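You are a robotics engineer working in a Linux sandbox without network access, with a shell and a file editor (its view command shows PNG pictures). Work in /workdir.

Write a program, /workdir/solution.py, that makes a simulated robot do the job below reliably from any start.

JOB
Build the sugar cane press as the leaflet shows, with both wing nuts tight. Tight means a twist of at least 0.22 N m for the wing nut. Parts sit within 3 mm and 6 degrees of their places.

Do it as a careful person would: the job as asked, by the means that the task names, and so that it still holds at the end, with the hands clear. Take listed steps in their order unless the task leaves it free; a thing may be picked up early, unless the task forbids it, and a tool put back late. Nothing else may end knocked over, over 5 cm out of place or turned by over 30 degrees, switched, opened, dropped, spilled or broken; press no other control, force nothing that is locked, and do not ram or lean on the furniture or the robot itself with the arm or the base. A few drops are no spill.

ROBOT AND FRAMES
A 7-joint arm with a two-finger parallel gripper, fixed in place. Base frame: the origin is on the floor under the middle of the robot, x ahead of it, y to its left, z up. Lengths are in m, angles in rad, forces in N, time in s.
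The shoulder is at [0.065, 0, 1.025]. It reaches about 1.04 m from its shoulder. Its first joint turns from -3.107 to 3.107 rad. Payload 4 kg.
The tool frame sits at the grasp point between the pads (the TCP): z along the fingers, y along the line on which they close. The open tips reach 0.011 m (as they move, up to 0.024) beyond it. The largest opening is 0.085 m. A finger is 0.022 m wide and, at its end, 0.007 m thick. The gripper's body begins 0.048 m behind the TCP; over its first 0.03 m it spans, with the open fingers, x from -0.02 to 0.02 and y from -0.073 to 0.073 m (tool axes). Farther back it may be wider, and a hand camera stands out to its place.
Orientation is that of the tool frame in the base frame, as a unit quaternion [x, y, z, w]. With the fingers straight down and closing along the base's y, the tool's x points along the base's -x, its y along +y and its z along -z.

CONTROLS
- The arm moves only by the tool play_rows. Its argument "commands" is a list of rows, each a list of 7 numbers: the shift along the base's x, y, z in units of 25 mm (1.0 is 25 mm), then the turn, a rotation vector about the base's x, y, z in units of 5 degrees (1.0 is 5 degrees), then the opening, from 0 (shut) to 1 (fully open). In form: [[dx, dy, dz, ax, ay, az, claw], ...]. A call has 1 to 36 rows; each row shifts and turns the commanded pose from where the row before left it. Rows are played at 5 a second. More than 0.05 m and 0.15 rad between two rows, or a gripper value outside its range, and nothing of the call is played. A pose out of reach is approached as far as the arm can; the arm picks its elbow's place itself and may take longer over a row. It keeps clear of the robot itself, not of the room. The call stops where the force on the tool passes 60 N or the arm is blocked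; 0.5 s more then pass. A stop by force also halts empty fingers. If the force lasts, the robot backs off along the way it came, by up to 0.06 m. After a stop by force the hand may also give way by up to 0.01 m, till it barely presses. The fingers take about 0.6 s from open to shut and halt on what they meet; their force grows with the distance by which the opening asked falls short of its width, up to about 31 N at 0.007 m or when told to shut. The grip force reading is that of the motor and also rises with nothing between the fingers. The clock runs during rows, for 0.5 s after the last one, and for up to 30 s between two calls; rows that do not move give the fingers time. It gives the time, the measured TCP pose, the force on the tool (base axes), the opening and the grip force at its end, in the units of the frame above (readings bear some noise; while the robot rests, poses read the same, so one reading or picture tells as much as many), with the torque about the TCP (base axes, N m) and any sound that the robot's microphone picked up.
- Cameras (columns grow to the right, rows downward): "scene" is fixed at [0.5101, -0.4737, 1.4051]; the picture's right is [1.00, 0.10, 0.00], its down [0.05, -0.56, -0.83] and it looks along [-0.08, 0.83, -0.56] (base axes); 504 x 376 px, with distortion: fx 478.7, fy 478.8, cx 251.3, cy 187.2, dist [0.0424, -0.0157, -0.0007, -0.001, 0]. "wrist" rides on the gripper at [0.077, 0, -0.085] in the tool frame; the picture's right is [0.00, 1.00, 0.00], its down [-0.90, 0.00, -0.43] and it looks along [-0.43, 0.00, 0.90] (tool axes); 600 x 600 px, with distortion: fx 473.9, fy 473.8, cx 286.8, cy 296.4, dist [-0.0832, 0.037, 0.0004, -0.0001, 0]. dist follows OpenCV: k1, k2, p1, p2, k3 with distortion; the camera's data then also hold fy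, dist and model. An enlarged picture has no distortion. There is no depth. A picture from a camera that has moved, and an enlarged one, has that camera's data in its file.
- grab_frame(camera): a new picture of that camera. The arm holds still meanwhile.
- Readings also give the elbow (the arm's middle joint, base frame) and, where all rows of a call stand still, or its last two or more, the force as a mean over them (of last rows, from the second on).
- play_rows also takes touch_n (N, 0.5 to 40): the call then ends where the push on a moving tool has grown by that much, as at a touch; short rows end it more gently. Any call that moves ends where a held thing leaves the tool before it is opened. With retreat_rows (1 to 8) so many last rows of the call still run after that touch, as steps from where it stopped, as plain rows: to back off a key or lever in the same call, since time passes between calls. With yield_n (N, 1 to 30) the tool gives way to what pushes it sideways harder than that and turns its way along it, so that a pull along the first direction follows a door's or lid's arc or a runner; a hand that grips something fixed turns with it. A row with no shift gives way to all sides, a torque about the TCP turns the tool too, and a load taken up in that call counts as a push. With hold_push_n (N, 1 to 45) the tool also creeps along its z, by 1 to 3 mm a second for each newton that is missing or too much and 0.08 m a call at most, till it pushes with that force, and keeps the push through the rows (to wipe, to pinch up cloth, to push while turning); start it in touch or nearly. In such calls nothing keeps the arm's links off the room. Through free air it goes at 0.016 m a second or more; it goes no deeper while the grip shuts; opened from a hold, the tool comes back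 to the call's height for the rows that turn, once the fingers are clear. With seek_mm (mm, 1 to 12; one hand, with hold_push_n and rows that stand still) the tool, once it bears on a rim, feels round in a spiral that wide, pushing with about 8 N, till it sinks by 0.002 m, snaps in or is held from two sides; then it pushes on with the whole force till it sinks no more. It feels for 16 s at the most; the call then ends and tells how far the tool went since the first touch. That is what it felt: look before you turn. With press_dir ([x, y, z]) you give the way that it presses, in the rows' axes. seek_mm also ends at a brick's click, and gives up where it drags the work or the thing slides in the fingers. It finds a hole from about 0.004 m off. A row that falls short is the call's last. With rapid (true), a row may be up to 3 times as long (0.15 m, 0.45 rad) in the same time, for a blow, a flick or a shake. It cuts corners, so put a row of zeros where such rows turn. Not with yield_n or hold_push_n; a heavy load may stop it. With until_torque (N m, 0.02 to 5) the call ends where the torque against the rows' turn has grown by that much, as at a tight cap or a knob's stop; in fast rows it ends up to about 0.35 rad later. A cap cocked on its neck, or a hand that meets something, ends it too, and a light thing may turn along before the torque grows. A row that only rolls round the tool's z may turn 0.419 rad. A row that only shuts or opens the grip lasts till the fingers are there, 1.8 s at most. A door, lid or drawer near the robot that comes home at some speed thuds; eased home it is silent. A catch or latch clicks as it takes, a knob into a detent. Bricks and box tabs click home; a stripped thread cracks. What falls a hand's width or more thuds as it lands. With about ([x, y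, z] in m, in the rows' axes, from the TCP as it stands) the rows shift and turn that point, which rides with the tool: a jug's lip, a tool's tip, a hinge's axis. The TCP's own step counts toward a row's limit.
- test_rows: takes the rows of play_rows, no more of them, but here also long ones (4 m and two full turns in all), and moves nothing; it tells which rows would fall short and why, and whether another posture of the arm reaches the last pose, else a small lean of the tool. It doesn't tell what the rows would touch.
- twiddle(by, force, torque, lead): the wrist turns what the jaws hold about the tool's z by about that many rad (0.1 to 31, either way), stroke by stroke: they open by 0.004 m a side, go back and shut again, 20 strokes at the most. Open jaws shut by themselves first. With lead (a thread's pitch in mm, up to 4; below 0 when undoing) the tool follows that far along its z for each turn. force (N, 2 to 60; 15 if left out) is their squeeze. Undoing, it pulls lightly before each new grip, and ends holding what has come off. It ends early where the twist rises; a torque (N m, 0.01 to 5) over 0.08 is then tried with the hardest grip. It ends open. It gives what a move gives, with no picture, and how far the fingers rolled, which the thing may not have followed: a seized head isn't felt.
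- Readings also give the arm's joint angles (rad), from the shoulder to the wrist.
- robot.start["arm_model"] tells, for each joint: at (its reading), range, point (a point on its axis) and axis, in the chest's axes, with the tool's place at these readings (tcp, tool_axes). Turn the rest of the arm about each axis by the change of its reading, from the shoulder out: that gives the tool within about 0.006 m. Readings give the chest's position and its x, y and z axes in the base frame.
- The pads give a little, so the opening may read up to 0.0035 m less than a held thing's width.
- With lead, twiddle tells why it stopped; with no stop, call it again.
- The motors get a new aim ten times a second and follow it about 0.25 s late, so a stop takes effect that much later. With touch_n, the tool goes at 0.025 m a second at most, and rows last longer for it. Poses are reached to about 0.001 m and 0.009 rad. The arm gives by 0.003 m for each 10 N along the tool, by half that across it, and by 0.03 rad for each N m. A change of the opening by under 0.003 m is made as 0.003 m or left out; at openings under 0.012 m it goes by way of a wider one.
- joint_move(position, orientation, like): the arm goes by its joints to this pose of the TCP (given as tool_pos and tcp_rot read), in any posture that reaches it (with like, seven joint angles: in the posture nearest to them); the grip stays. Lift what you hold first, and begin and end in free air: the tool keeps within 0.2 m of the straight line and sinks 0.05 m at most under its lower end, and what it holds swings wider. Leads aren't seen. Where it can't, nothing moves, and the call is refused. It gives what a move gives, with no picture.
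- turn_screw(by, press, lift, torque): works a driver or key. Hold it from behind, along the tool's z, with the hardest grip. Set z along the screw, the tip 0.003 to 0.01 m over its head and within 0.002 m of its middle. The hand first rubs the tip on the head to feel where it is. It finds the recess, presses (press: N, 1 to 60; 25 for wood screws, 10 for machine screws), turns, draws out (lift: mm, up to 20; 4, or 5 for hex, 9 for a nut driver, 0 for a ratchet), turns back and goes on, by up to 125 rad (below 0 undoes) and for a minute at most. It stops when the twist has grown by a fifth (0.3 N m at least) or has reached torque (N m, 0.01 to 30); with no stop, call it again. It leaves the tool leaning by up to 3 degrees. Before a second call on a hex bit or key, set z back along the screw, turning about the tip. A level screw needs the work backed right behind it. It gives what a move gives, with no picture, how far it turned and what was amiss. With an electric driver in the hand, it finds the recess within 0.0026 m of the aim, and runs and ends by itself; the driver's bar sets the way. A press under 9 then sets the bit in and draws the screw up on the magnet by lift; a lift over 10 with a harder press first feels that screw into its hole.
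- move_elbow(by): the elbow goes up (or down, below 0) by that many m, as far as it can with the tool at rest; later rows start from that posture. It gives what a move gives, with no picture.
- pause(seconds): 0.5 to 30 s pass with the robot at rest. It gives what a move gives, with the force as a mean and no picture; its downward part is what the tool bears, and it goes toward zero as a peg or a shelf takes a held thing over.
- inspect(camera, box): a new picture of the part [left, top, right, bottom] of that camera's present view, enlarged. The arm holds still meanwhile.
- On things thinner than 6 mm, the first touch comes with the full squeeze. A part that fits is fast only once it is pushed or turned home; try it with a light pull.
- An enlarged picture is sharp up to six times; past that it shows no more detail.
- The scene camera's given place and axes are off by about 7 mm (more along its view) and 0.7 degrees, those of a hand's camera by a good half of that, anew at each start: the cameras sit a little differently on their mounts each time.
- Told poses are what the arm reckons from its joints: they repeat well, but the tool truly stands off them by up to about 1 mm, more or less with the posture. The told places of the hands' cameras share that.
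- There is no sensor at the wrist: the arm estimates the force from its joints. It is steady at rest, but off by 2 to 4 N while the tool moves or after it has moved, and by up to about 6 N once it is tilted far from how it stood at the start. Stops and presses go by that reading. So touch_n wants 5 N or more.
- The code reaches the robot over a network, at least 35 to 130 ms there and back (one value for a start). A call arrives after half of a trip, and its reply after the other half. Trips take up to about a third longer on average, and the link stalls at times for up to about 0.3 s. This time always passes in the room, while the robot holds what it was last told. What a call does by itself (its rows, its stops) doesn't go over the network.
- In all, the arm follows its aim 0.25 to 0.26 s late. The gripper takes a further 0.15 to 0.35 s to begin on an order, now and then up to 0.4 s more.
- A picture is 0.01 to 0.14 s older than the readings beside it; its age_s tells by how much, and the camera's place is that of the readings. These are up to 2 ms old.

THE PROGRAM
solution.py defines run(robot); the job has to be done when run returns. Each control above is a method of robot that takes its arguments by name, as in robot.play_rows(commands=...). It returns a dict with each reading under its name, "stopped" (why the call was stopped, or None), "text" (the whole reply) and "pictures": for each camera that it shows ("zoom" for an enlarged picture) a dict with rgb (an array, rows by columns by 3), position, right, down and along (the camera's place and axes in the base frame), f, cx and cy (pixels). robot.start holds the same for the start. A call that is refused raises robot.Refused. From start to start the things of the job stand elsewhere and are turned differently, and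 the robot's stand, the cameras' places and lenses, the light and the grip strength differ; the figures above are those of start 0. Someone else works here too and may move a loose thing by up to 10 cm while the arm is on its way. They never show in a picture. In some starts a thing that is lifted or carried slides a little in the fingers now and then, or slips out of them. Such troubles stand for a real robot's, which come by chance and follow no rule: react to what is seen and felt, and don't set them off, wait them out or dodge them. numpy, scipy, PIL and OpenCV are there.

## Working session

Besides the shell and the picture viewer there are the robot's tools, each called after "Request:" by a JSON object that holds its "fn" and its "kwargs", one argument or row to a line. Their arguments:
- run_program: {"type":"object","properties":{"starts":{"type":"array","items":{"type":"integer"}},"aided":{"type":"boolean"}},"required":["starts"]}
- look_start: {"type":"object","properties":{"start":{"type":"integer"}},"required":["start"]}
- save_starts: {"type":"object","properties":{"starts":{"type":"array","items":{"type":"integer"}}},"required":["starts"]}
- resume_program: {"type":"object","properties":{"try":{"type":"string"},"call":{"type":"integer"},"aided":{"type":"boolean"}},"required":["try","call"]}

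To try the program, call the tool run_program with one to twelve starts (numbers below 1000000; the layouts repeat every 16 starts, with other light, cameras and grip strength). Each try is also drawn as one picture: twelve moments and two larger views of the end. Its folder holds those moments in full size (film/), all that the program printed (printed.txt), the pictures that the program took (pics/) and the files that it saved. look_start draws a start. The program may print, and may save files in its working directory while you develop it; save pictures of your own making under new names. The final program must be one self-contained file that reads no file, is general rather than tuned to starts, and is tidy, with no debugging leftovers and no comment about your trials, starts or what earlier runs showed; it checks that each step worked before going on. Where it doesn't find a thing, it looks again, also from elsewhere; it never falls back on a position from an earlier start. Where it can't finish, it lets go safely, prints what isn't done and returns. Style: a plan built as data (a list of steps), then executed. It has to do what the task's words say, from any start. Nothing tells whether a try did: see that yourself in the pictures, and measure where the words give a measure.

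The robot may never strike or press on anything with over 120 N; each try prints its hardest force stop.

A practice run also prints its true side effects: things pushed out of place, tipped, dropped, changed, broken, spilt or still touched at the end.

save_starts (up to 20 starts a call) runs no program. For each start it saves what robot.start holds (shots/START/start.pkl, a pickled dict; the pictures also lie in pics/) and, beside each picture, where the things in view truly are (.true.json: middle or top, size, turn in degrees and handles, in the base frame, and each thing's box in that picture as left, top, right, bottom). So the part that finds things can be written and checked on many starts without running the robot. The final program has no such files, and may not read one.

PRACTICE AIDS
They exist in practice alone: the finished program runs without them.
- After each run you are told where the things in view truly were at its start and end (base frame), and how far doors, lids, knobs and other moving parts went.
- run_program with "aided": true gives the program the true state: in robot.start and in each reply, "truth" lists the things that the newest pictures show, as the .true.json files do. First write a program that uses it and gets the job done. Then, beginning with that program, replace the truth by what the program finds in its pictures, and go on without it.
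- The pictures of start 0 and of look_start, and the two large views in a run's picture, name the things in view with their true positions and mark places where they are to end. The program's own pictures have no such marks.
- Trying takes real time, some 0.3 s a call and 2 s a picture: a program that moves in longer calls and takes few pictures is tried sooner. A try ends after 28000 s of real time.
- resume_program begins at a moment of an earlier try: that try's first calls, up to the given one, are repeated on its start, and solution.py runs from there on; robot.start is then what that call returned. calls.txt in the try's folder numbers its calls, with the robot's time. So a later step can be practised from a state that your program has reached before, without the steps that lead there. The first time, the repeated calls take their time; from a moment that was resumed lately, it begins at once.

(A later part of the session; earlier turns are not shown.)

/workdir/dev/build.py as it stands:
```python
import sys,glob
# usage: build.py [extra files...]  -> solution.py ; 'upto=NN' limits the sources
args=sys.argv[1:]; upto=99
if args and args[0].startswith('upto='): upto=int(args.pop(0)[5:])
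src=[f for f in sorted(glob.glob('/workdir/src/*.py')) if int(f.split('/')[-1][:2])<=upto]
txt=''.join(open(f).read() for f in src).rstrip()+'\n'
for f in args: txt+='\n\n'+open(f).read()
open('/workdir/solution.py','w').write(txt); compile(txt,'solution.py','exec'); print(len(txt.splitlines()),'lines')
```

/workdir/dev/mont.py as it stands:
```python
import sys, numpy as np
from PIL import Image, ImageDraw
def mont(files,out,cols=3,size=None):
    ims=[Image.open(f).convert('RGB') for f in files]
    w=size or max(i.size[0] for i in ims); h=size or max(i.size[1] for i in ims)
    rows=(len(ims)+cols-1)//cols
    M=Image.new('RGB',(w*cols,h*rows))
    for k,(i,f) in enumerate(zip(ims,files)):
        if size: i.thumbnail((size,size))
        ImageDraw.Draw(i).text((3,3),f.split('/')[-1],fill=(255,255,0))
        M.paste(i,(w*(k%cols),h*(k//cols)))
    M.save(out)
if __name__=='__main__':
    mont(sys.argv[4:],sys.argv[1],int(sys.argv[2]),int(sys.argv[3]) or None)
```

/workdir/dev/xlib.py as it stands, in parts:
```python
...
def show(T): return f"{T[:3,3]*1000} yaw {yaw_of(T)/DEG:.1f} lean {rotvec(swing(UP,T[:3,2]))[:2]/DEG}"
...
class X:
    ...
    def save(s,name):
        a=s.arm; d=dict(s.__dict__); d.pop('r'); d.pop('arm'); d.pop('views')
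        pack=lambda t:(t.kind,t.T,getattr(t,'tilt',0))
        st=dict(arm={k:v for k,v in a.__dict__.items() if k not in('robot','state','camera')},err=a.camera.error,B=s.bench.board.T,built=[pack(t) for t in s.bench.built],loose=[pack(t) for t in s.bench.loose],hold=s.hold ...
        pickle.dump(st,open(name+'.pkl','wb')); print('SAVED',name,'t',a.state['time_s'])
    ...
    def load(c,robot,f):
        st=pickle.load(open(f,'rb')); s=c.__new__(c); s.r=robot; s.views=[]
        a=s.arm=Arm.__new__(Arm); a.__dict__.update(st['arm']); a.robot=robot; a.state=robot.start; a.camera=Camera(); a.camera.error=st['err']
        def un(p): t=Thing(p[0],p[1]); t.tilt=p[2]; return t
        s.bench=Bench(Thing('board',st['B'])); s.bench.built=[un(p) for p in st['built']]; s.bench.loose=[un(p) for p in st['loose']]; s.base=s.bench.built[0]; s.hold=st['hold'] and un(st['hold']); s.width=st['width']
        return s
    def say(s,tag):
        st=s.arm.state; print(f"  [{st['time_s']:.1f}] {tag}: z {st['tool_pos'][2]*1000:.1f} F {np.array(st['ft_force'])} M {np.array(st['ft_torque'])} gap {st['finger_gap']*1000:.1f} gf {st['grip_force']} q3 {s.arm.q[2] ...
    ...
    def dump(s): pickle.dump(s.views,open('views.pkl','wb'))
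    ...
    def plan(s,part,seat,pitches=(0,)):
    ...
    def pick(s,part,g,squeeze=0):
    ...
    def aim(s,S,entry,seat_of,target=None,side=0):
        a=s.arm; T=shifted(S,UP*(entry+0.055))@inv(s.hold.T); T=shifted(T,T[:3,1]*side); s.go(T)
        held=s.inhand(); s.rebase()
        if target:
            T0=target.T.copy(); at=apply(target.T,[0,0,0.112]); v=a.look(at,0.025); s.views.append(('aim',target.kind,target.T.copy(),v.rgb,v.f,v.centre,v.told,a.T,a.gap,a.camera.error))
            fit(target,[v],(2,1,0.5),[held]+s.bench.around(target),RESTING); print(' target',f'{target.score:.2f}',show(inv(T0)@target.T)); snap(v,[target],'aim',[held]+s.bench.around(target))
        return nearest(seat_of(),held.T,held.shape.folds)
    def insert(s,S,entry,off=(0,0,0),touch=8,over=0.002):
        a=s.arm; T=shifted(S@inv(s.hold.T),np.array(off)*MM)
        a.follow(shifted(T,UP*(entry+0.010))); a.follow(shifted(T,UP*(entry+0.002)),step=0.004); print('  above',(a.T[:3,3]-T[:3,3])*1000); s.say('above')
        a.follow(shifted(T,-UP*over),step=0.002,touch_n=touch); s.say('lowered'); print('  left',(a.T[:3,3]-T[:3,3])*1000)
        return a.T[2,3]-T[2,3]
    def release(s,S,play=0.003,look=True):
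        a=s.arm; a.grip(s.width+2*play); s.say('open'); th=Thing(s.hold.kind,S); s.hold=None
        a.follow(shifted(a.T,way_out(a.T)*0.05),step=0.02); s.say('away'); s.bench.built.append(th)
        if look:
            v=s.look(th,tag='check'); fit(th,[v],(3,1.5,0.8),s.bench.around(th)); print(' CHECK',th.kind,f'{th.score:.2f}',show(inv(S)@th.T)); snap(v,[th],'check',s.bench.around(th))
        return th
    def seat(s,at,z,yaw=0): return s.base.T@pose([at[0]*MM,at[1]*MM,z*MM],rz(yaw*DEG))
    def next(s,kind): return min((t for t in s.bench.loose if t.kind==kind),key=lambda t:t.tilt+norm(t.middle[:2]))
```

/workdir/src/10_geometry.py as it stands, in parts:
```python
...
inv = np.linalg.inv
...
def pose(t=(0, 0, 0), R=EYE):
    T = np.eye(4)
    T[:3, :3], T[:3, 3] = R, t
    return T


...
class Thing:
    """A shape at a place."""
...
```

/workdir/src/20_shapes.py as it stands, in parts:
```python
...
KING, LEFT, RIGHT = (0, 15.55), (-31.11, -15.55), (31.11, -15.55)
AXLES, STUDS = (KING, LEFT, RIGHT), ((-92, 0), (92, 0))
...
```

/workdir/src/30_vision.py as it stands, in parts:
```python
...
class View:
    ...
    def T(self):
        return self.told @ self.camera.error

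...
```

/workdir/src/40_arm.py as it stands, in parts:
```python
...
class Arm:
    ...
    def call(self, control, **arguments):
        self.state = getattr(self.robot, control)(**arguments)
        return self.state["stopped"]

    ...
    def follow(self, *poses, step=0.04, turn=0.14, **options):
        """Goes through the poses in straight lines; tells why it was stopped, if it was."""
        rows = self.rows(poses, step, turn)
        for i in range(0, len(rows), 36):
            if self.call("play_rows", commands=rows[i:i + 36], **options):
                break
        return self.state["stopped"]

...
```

```bash
cd /workdir; d=$(ls -d runs/* | tail -1); grep -v -E "^ look|down:|grip:|  err|away:|open:|above:" $d/printed.txt | cut -c1-170 | head -30; tail -1 $d/calls.txt; python3 dev/mont.py pics/m.png 4 480 $(ls $d/v0*.jpg | grep -E "hand|base|aim|check")
```

```text
== top bush (0, 15.55) (0, 0, 0)
  [190.1] lift: z 819.3 F [ 2.6  2.5 -1.1] M [-0.19  0.5   0.01] gap 28.8 gf 33.6 q3 -0.32 q7 -0.19 stop= 
 inhand 0.66 shift in tool [ 0.18 -0.95 -0.06] turn [0.91 0.69 0.01]
 inhand 0.62 shift in tool [-0.67  0.37  0.01] turn [-0.6   0.98  0.02]
 base 0.68 [ 0.18  0.03 -0.84] yaw -0.1 lean [ 0. -0.]
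 target 0.38 [ 0.95  0.37 -0.  ] yaw 0.8 lean [ 0. -0.]
  roller in base [-1.89 15.67 18.6 ] yaw -178.6 lean [0.03 0.29]
  above [-0.04  0.09 48.65]
  [203.5] lowered: z 893.4 F [0.1 0.  9.3] M [0.09 0.46 0.1 ] gap 28.8 gf 34.2 q3 0.17 q7 -1.09 stop= 
  left [0.06 0.69 0.75]
 CHECK bush 0.67 [-0.6  -0.81  0.1 ] yaw 0.0 lean [-1.03 -0.97]
== top bush (-31.11, -15.55) (1, 0, 0)
  [217.1] lift: z 819.4 F [ 1.   2.6 -1.3] M [-0.42  0.18 -0.02] gap 30.0 gf 34.3 q3 -0.26 q7 -0.08 stop= 
 inhand 0.63 shift in tool [ 0.06 -0.89 -0.04] turn [ 0.11  0.98 -0.01]
 inhand 0.60 shift in tool [-0.45  0.66 -0.18] turn [-0.5   0.92 -0.  ]
 base 0.59 [-0.15 -0.04 -1.08] yaw 0.2 lean [0. 0.]
 target 0.45 [0.09 0.69 0.  ] yaw -2.0 lean [-0.    0.01]
  roller in base [-31.28 -14.47  18.6 ] yaw 101.8 lean [ 0.14 -0.17]
  above [ 0.02  0.57 48.12]
  [230.1] lowered: z 893.5 F [ 1.5  1.1 11. ] M [-0.03  0.6   0.23] gap 30.0 gf 33.9 q3 0.16 q7 -1.15 stop= 
  left [-0.28  0.17  1.62]
 CHECK bush 0.69 [ 0.61 -0.83  1.52] yaw -0.0 lean [0.16 1.21]
== top bush (31.11, -15.55) (0, 1.5, 0)
  [243.6] lift: z 818.0 F [ 2.8  0.1 -0.9] M [ 0.21  0.36 -0.09] gap 0.0 gf 27.6 q3 -0.21 q7 -0.03 stop=stopped in row 3: the held thing left the tool; the commande 
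 inhand 0.08 shift in tool [0.62 2.18 1.09] turn [-3.7   8.4  -0.06]
 inhand 0.07 shift in tool [-10.69   4.54  13.84] turn [-21.32   2.21   1.71]
 base 0.60 [0.26 0.54 1.04] yaw -0.1 lean [0. 0.]
 target 0.34 [ 0.11 -0.13  0.  ] yaw -2.7 lean [ 0. -0.]
  roller in base [ 30.6  -15.25  18.6 ] yaw -80.7 lean [ 0.06 -0.07]
  above [ 0.33 -0.38 48.19]
187 263.8 s inspect
```

View /workdir/pics/m.png

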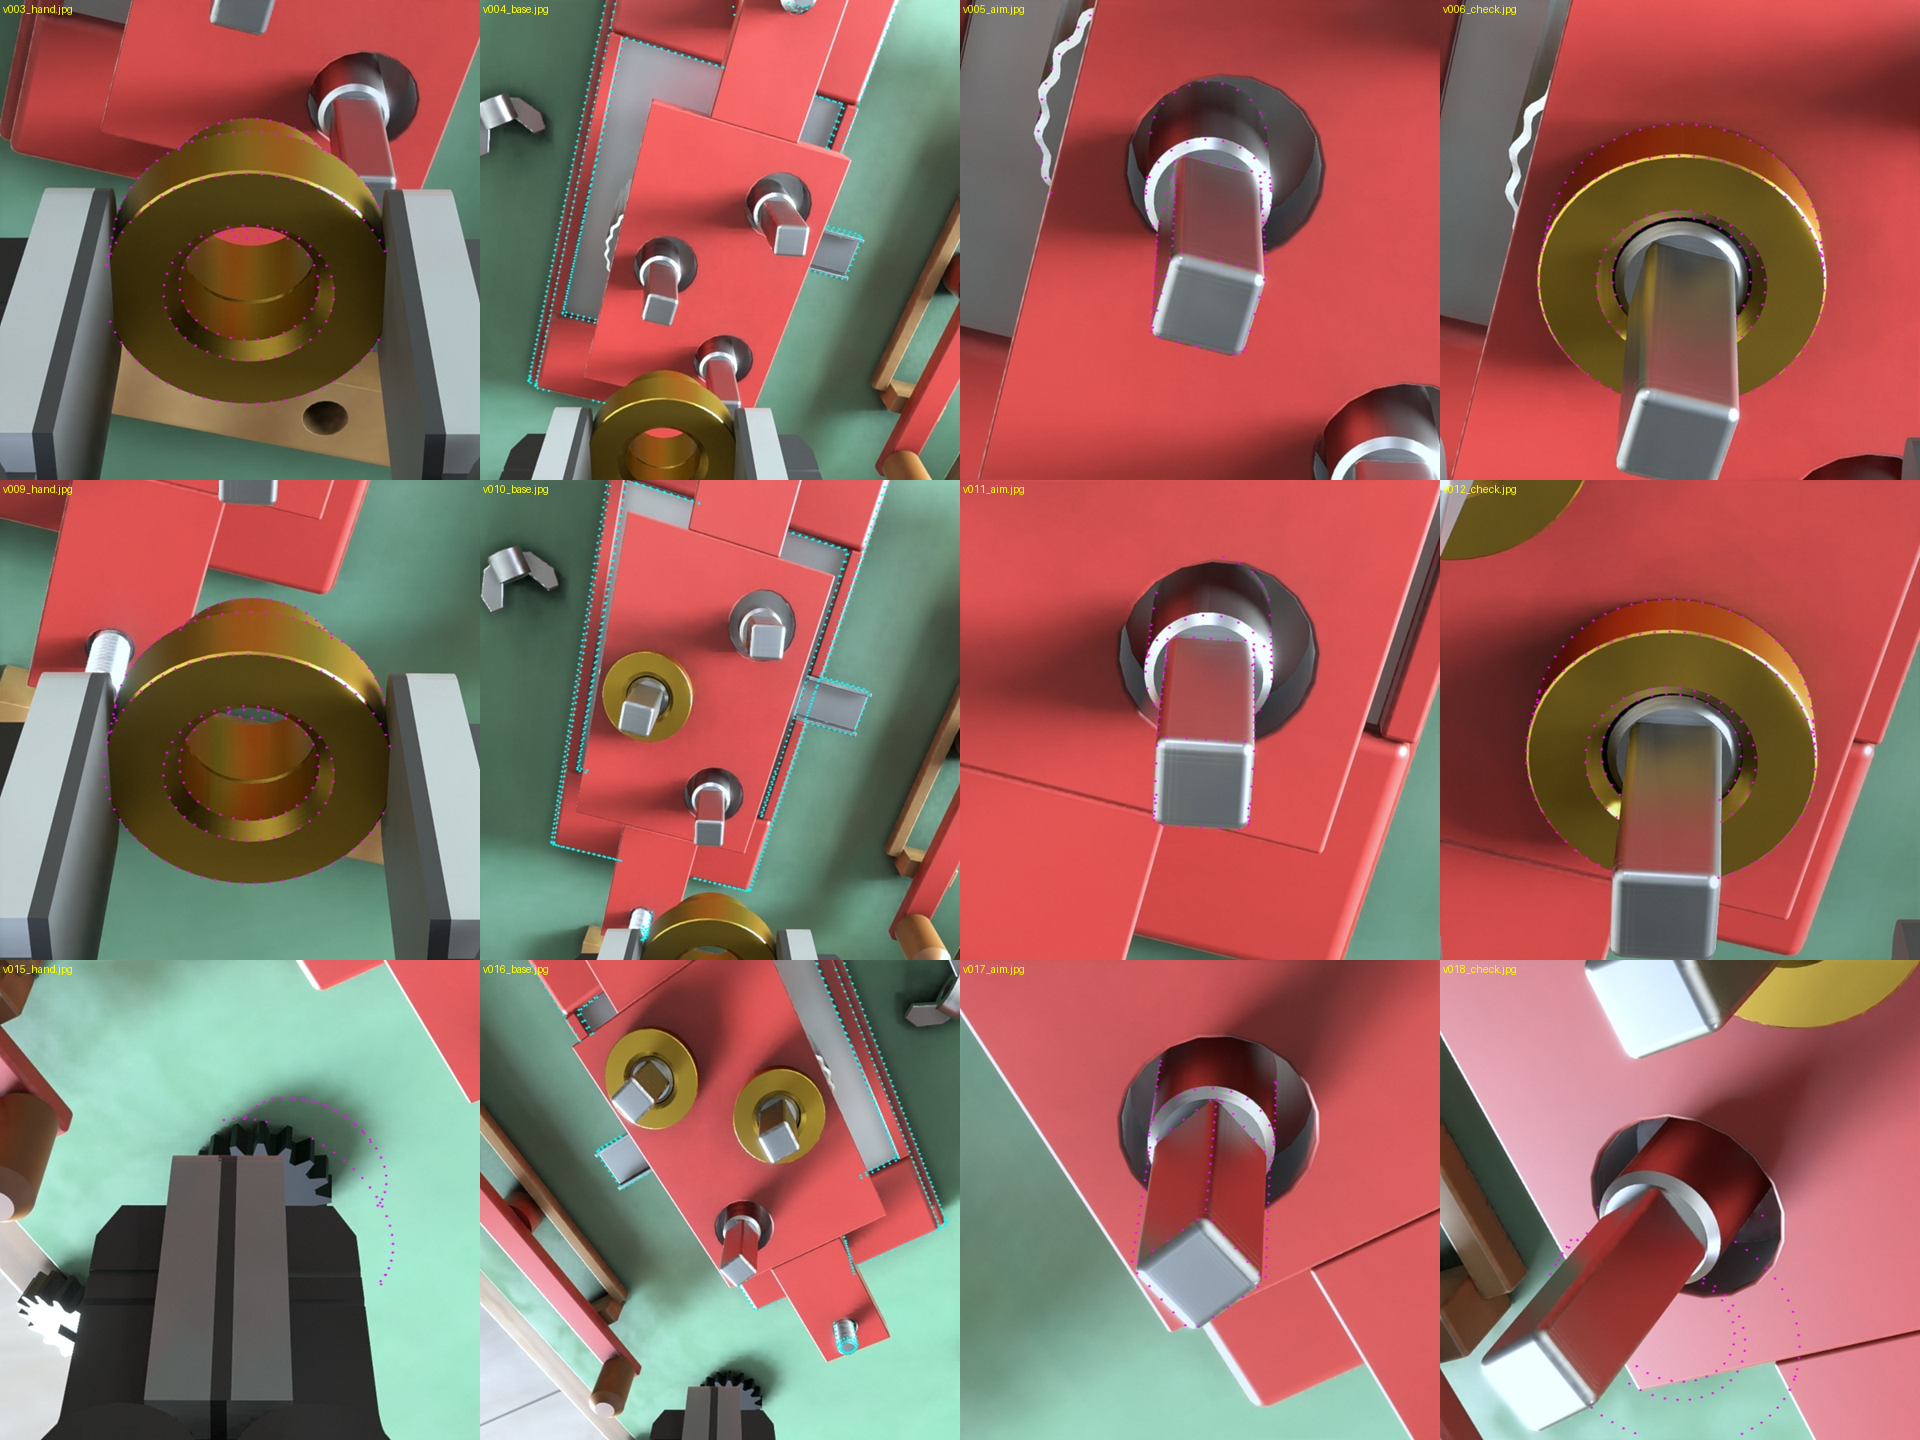

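```bash
cd /workdir && cat > dev/x2.py <<'E'
def seek(x,S,entry,mm=3,push=10):
    a=x.arm; T=S@inv(x.hold.T)
    a.call('play_rows',commands=[[0,0,0,0,0,0,0]]*2,hold_push_n=push,seek_mm=mm); x.say('seek'); print(a.state['text'][:400]); print('  left',(a.T[:3,3]-T[:3,3])*1000)
def run(robot):
    x=X.load(robot,'/workdir/runs/016_start6/bushes.pkl'); a=x.arm; rollers=[t for t in x.bench.built if t.kind=='roller']
    x.bench.built.pop(); b=Thing('bush',pose([0.614,0.247,0.752])); b.tilt=0; x.bench.loose.append(b)
    try:
        for r,at,off in ((rollers[2],RIGHT,(0,1.5,0)),):
            p=x.next('bush'); print('== top bush',at,off); g,S=x.plan(p,x.seat(at,99.9)); x.pick(p,g)
            S=x.aim(S,0.0467,lambda:x.seat(at,99.9),r); print('  roller in base',show(inv(x.base.T)@r.T))
            left=x.insert(S,0.0467,off,touch=15,over=0.003)
            if left>0.005: x.insert(S,0.0467,touch=15)
            x.release(S)
        x.save('bushes')
        for r,at,offs in zip(rollers[:2],AXLES,(((0.7,0,0),(0,0,0)),((0,1.2,0),))):
            p=x.next('gear'); print('== gear',at); seat=lambda:r.T@pose([0,0,0.1009]); g,S=x.plan(p,seat()); x.pick(p,g)
            S=x.aim(S,0.0271,seat,r); print('  roller in base',show(inv(x.base.T)@r.T))
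            for off in offs:
                print(off); left=x.insert(S,0.0271,off,touch=10,over=0.003)
                if left<0.02: break
            else: seek(x,S,0.0271); a.follow(S@inv(x.hold.T),step=0.002,touch_n=12); x.say('rest')
            x.release(S)
        x.save('gears')
    finally: x.dump()
E
python3 dev/build.py dev/xlib.py dev/x2.py
```

```text
841 lines
```

Request:
{"fn": "resume_program", "kwargs": {
  "try": "016_start6",
  "call": 187,
  "aided": true
}}

```text
start 6: the program ran to its end; ended at 349 s after 56 calls; force stops 0; side effects: none; picture: runs/017_start6/film.png
truly, at the start (base frame, m): red press base middle [0.486, -0.034, 0.817], turned -89.0 degrees; brass bush middle [0.285, 0.183, 0.762], turned -143.0 degrees; brass bush middle [0.294, 0.237, 0.762], turned 82.0 degrees; fluted roller middle [0.485, 0.255, 0.816], turned 171.0 degrees; iron gear middle [0.377, -0.225, 0.758], turned -142.0 degrees; brass bush middle [0.398, 0.346, 0.762], turned 57.0 degrees; brass bush middle [0.488, 0.353, 0.762], turned -4.0 degrees; fluted roller middle [0.567, 0.389, 0.816], turned -23.0 degrees; iron gear middle [0.277, -0.257, 0.756], turned -135.0 degrees; brass bush middle [0.542, 0.3, 0.762], turned 156.0 degrees; brass bush middle [0.613, 0.246, 0.762], turned -46.0 degrees; fluted roller middle [0.562, 0.151, 0.816], turned 128.0 degrees; iron gear middle [0.43, -0.406, 0.758], turned -104.0 degrees; red top plate middle [0.568, -0.303, 0.766], turned -89.0 degrees; turning bar middle [0.336, -0.036, 0.787], turned -89.0 degrees; wing nut middle [0.597, -0.045, 0.76], turned -144.0 degrees
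truly, at the end (base frame, m): red press base middle [0.486, -0.034, 0.817], turned -89.0 degrees; fluted roller middle [0.512, -0.033, 0.84], turned 90.0 degrees; iron gear middle [0.512, -0.034, 0.882], turned -179.0 degrees; fluted roller middle [0.481, -0.064, 0.84], turned -168.0 degrees; iron gear middle [0.276, -0.257, 0.755], turned -136.0 degrees; brass bush middle [0.48, -0.003, 0.866], turned 52.0 degrees; brass bush middle [0.633, 0.191, 0.753], turned -40.0 degrees; fluted roller middle [0.48, -0.003, 0.84], turned 13.0 degrees; iron gear middle [0.43, -0.407, 0.758], turned -106.0 degrees; red top plate middle [0.496, -0.034, 0.862], turned -90.0 degrees; turning bar middle [0.336, -0.036, 0.787], turned -89.0 degrees; wing nut middle [0.595, -0.046, 0.76], turned -144.0 degrees; wing nut middle [0.37, -0.46, 0.76], turned -119.0 degrees; green work board middle [0.451, -0.034, 0.756], turned -89.0 degrees; bar rest middle [0.34, -0.036, 0.762], turned -89.0 degrees; cane press leaflet middle [0.774, 0.219, 0.873], turned -94.0 degrees
 gf 0.0 q3 0.05 q7 -1.25 stop= 
  [309.5] away: z 947.1 F [ 2.7  0.8 -2. ] M [-0.09  0.45  0.01] gap 54.4 gf 0.1 q3 0.06 q7 -1.25 stop= 
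 CHECK gear 0.72 [-0.58  0.45  0.75] yaw -0.1 lean [ 0.38 -0.14]
== gear (-31.11, -15.55)
 look gear 0.79 [-0.04 -0.92  1.13] yaw 0.4 lean [-0.07 -0.06]
 look gear 0.77 [-0.12 -1.01  0.93] yaw 0.4 lean [-0.23 -0.03]
  [316.3] down: z 778.0 F [ 1.8  1.3 -0.9] M [-0.04  0.33  0.18] gap 58.4 gf 0.1 q3 -0.12 q7 0.70 stop= 
  err [ 0.23 -0.46 -0.82] yaw 0.3 lean [0.21 0.11]
  [318.0] grip: z 778.3 F [ 2.7  1.9 -0.3] M [-0.17  0.45  0.06] gap 48.0 gf 33.9 q3 -0.12 q7 0.69 stop= 
  [319.0] lift: z 807.5 F [ 2.4  1.4 -3.5] M [-0.16  0.42  0.11] gap 48.0 gf 34.0 q3 -0.13 q7 0.70 stop= 
 inhand 0.80 shift in tool [ 0.4  -0.78 -0.8 ] turn [0.17 0.07 0.06]
  [320.7] travel: z 974.3 F [0.9 0.5 0. ] M [-0.01  0.13 -0.04] gap 3.2 gf 2.3 q3 -0.14 q7 0.73 stop=stopped in row 5: the held thing left the tool; the commande 
 inhand 0.06 shift in tool [ 3.7   0.88 -1.47] turn [ 4.88 11.68  3.44]
 base 0.00 [0. 0. 0.] yaw 0.0 lean [0. 0.]
 target 0.00 [-0.  0.  0.] yaw 0.0 lean [0. 0.]
  roller in base [-31.28 -14.47  18.6 ] yaw 101.8 lean [ 0.14 -0.17]
(0, 1.2, 0)
  above [-0.73  0.07 29.16]
  [326.5] above: z 928.9 F [1.1 1.2 0.1] M [-0.11  0.1   0.1 ] gap 0.0 gf 25.8 q3 -0.32 q7 0.14 stop= 
  [328.1] lowered: z 928.6 F [0.7 1.1 0.7] M [-0.11  0.12  0.03] gap 0.0 gf 25.9 q3 -0.32 q7 0.14 stop=stopped in row 5: the force on the tool changed by as much a 
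  left [ 0.87  0.27 28.86]
  [345.3] seek: z 928.0 F [ 2.3 -0.5  8.5] M [-0.13  0.42  0.  ] gap 0.0 gf 26.1 q3 -0.30 q7 0.13 stop= 
time_s: 345.3
tool_pos: [0.4802, 0.0013, 0.928]
tcp_rot: [0.969, 0.22, -0.086, 0.065]
ft_force: [2.3, -0.5, 8.5]
mean force: [2.08, 1.65, 7.64]
ft_torque: [-0.13, 0.42, 0.0]
finger_gap: 0.0
grip_force: 26.1
joint angles: [-0.091, 0.517, -0.3, 1.623, 0.302, 1.21, 0.129]
elbow: [0.265, -0.024, 1.3921]
joints allow a turn about the tool's z of: [4.538, -3.665]
the tool went since the first touch: [0.
  left [ 1.27  2.37 28.26]
  [346.7] rest: z 928.0 F [3.  1.4 4. ] M [-0.11  0.32  0.06] gap 0.0 gf 26.2 q3 -0.30 q7 0.14 stop=stopped in row 4: the force on the tool changed by as much a 
  [348.1] open: z 928.0 F [2.3 1.7 0.7] M [-0.19  0.15  0.07] gap 54.4 gf 0.1 q3 -0.30 q7 0.15 stop= 
  [349.3] away: z 977.4 F [2.4 1.6 0.9] M [-0.21  0.37  0.04] gap 54.4 gf 0.0 q3 -0.31 q7 0.18 stop= 
 CHECK gear 0.07 [2.3  0.16 1.46] yaw 5.2 lean [-0.15 -4.45]
SAVED gears t 349.3
```

```bash
cd /workdir; d=$(ls -d runs/* | tail -1); grep -v -E "^ look|down:|  err|away:|open:|above:" $d/printed.txt | cut -c1-400 | head -30; tail -1 $d/calls.txt; python3 dev/mont.py pics/m.png 4 480 $(ls $d/v0*.jpg | grep -E "hand|base|aim|check"| tail -8)
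```

```text
== top bush (31.11, -15.55) (0, 1.5, 0)
  [270.9] grip: z 797.0 F [ 2.8  2.4 -0.6] M [-0.25  0.39  0.11] gap 0.0 gf 26.0 q3 -0.27 q7 0.15 stop= 
  [272.1] lift: z 827.0 F [ 2.9  1.9 -1.5] M [-0.19  0.43  0.18] gap 0.0 gf 26.3 q3 -0.27 q7 0.15 stop= 
 inhand 0.03 shift in tool [ 5.82  1.82 -5.52] turn [-19.07   0.83  -1.66]
 inhand 0.04 shift in tool [-7.04 -0.54 12.53] turn [-9.27  0.5  -1.38]
 base 0.60 [ 0.13 -0.1   0.15] yaw 0.1 lean [ 0. -0.]
 target 0.46 [-0.37 -0.44  0.  ] yaw 3.1 lean [-0.  0.]
  roller in base [ 30.11 -14.96  18.6 ] yaw -77.5 lean [ 0.07 -0.07]
  above [ 0.13  0.11 48.98]
  [284.3] lowered: z 926.9 F [ 0.8  1.  -1. ] M [-0.12  0.27  0.17] gap 0.0 gf 26.0 q3 -0.36 q7 1.17 stop= 
  left [ 0.13  0.21 -2.52]
 CHECK bush 0.10 [-1.44  0.33 -1.78] yaw -0.2 lean [-0.35  1.69]
SAVED bushes t 286.8
== gear (0, 15.55)
  [296.3] grip: z 777.2 F [1.5 1.4 0.2] M [-0.14  0.21 -0.09] gap 48.0 gf 33.4 q3 0.04 q7 -0.03 stop= 
  [297.3] lift: z 808.3 F [ 2.2  2.  -1.8] M [-0.19  0.41 -0.06] gap 48.0 gf 33.9 q3 0.05 q7 -0.03 stop= 
 inhand 0.73 shift in tool [-0.14 -0.58 -0.4 ] turn [-0.07  0.08  0.02]
 inhand 0.74 shift in tool [-0.41  0.71 -0.21] turn [-0.04 -0.06 -0.13]
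 base 0.68 [-0.26 -0.47 -0.08] yaw -0.2 lean [0. 0.]
 target 0.44 [ 0.44 -0.2  -0.  ] yaw -0.3 lean [-0.  0.]
  roller in base [-2.33 15.86 18.6 ] yaw -178.9 lean [0.03 0.29]
(0.7, 0, 0)
  above [ 0.19 -0.21 28.53]
  [306.5] lowered: z 901.0 F [-0.8  0.8  4.6] M [ 0.08  0.19 -0.03] gap 48.0 gf 33.9 q3 0.05 q7 -1.25 stop= 
  left [-0.41  0.29  0.83]
 CHECK gear 0.72 [-0.58  0.45  0.75] yaw -0.1 lean [ 0.38 -0.14]
== gear (-31.11, -15.55)
  [318.0] grip: z 778.3 F [ 2.7  1.9 -0.3] M [-0.17  0.45  0.06] gap 48.0 gf 33.9 q3 -0.12 q7 0.69 stop= 
  [319.0] lift: z 807.5 F [ 2.4  1.4 -3.5] M [-0.16  0.42  0.11] gap 48.0 gf 34.0 q3 -0.13 q7 0.70 stop= 
 inhand 0.80 shift in tool [ 0.4  -0.78 -0.8 ] turn [0.17 0.07 0.06]
243 349.4 s inspect
```

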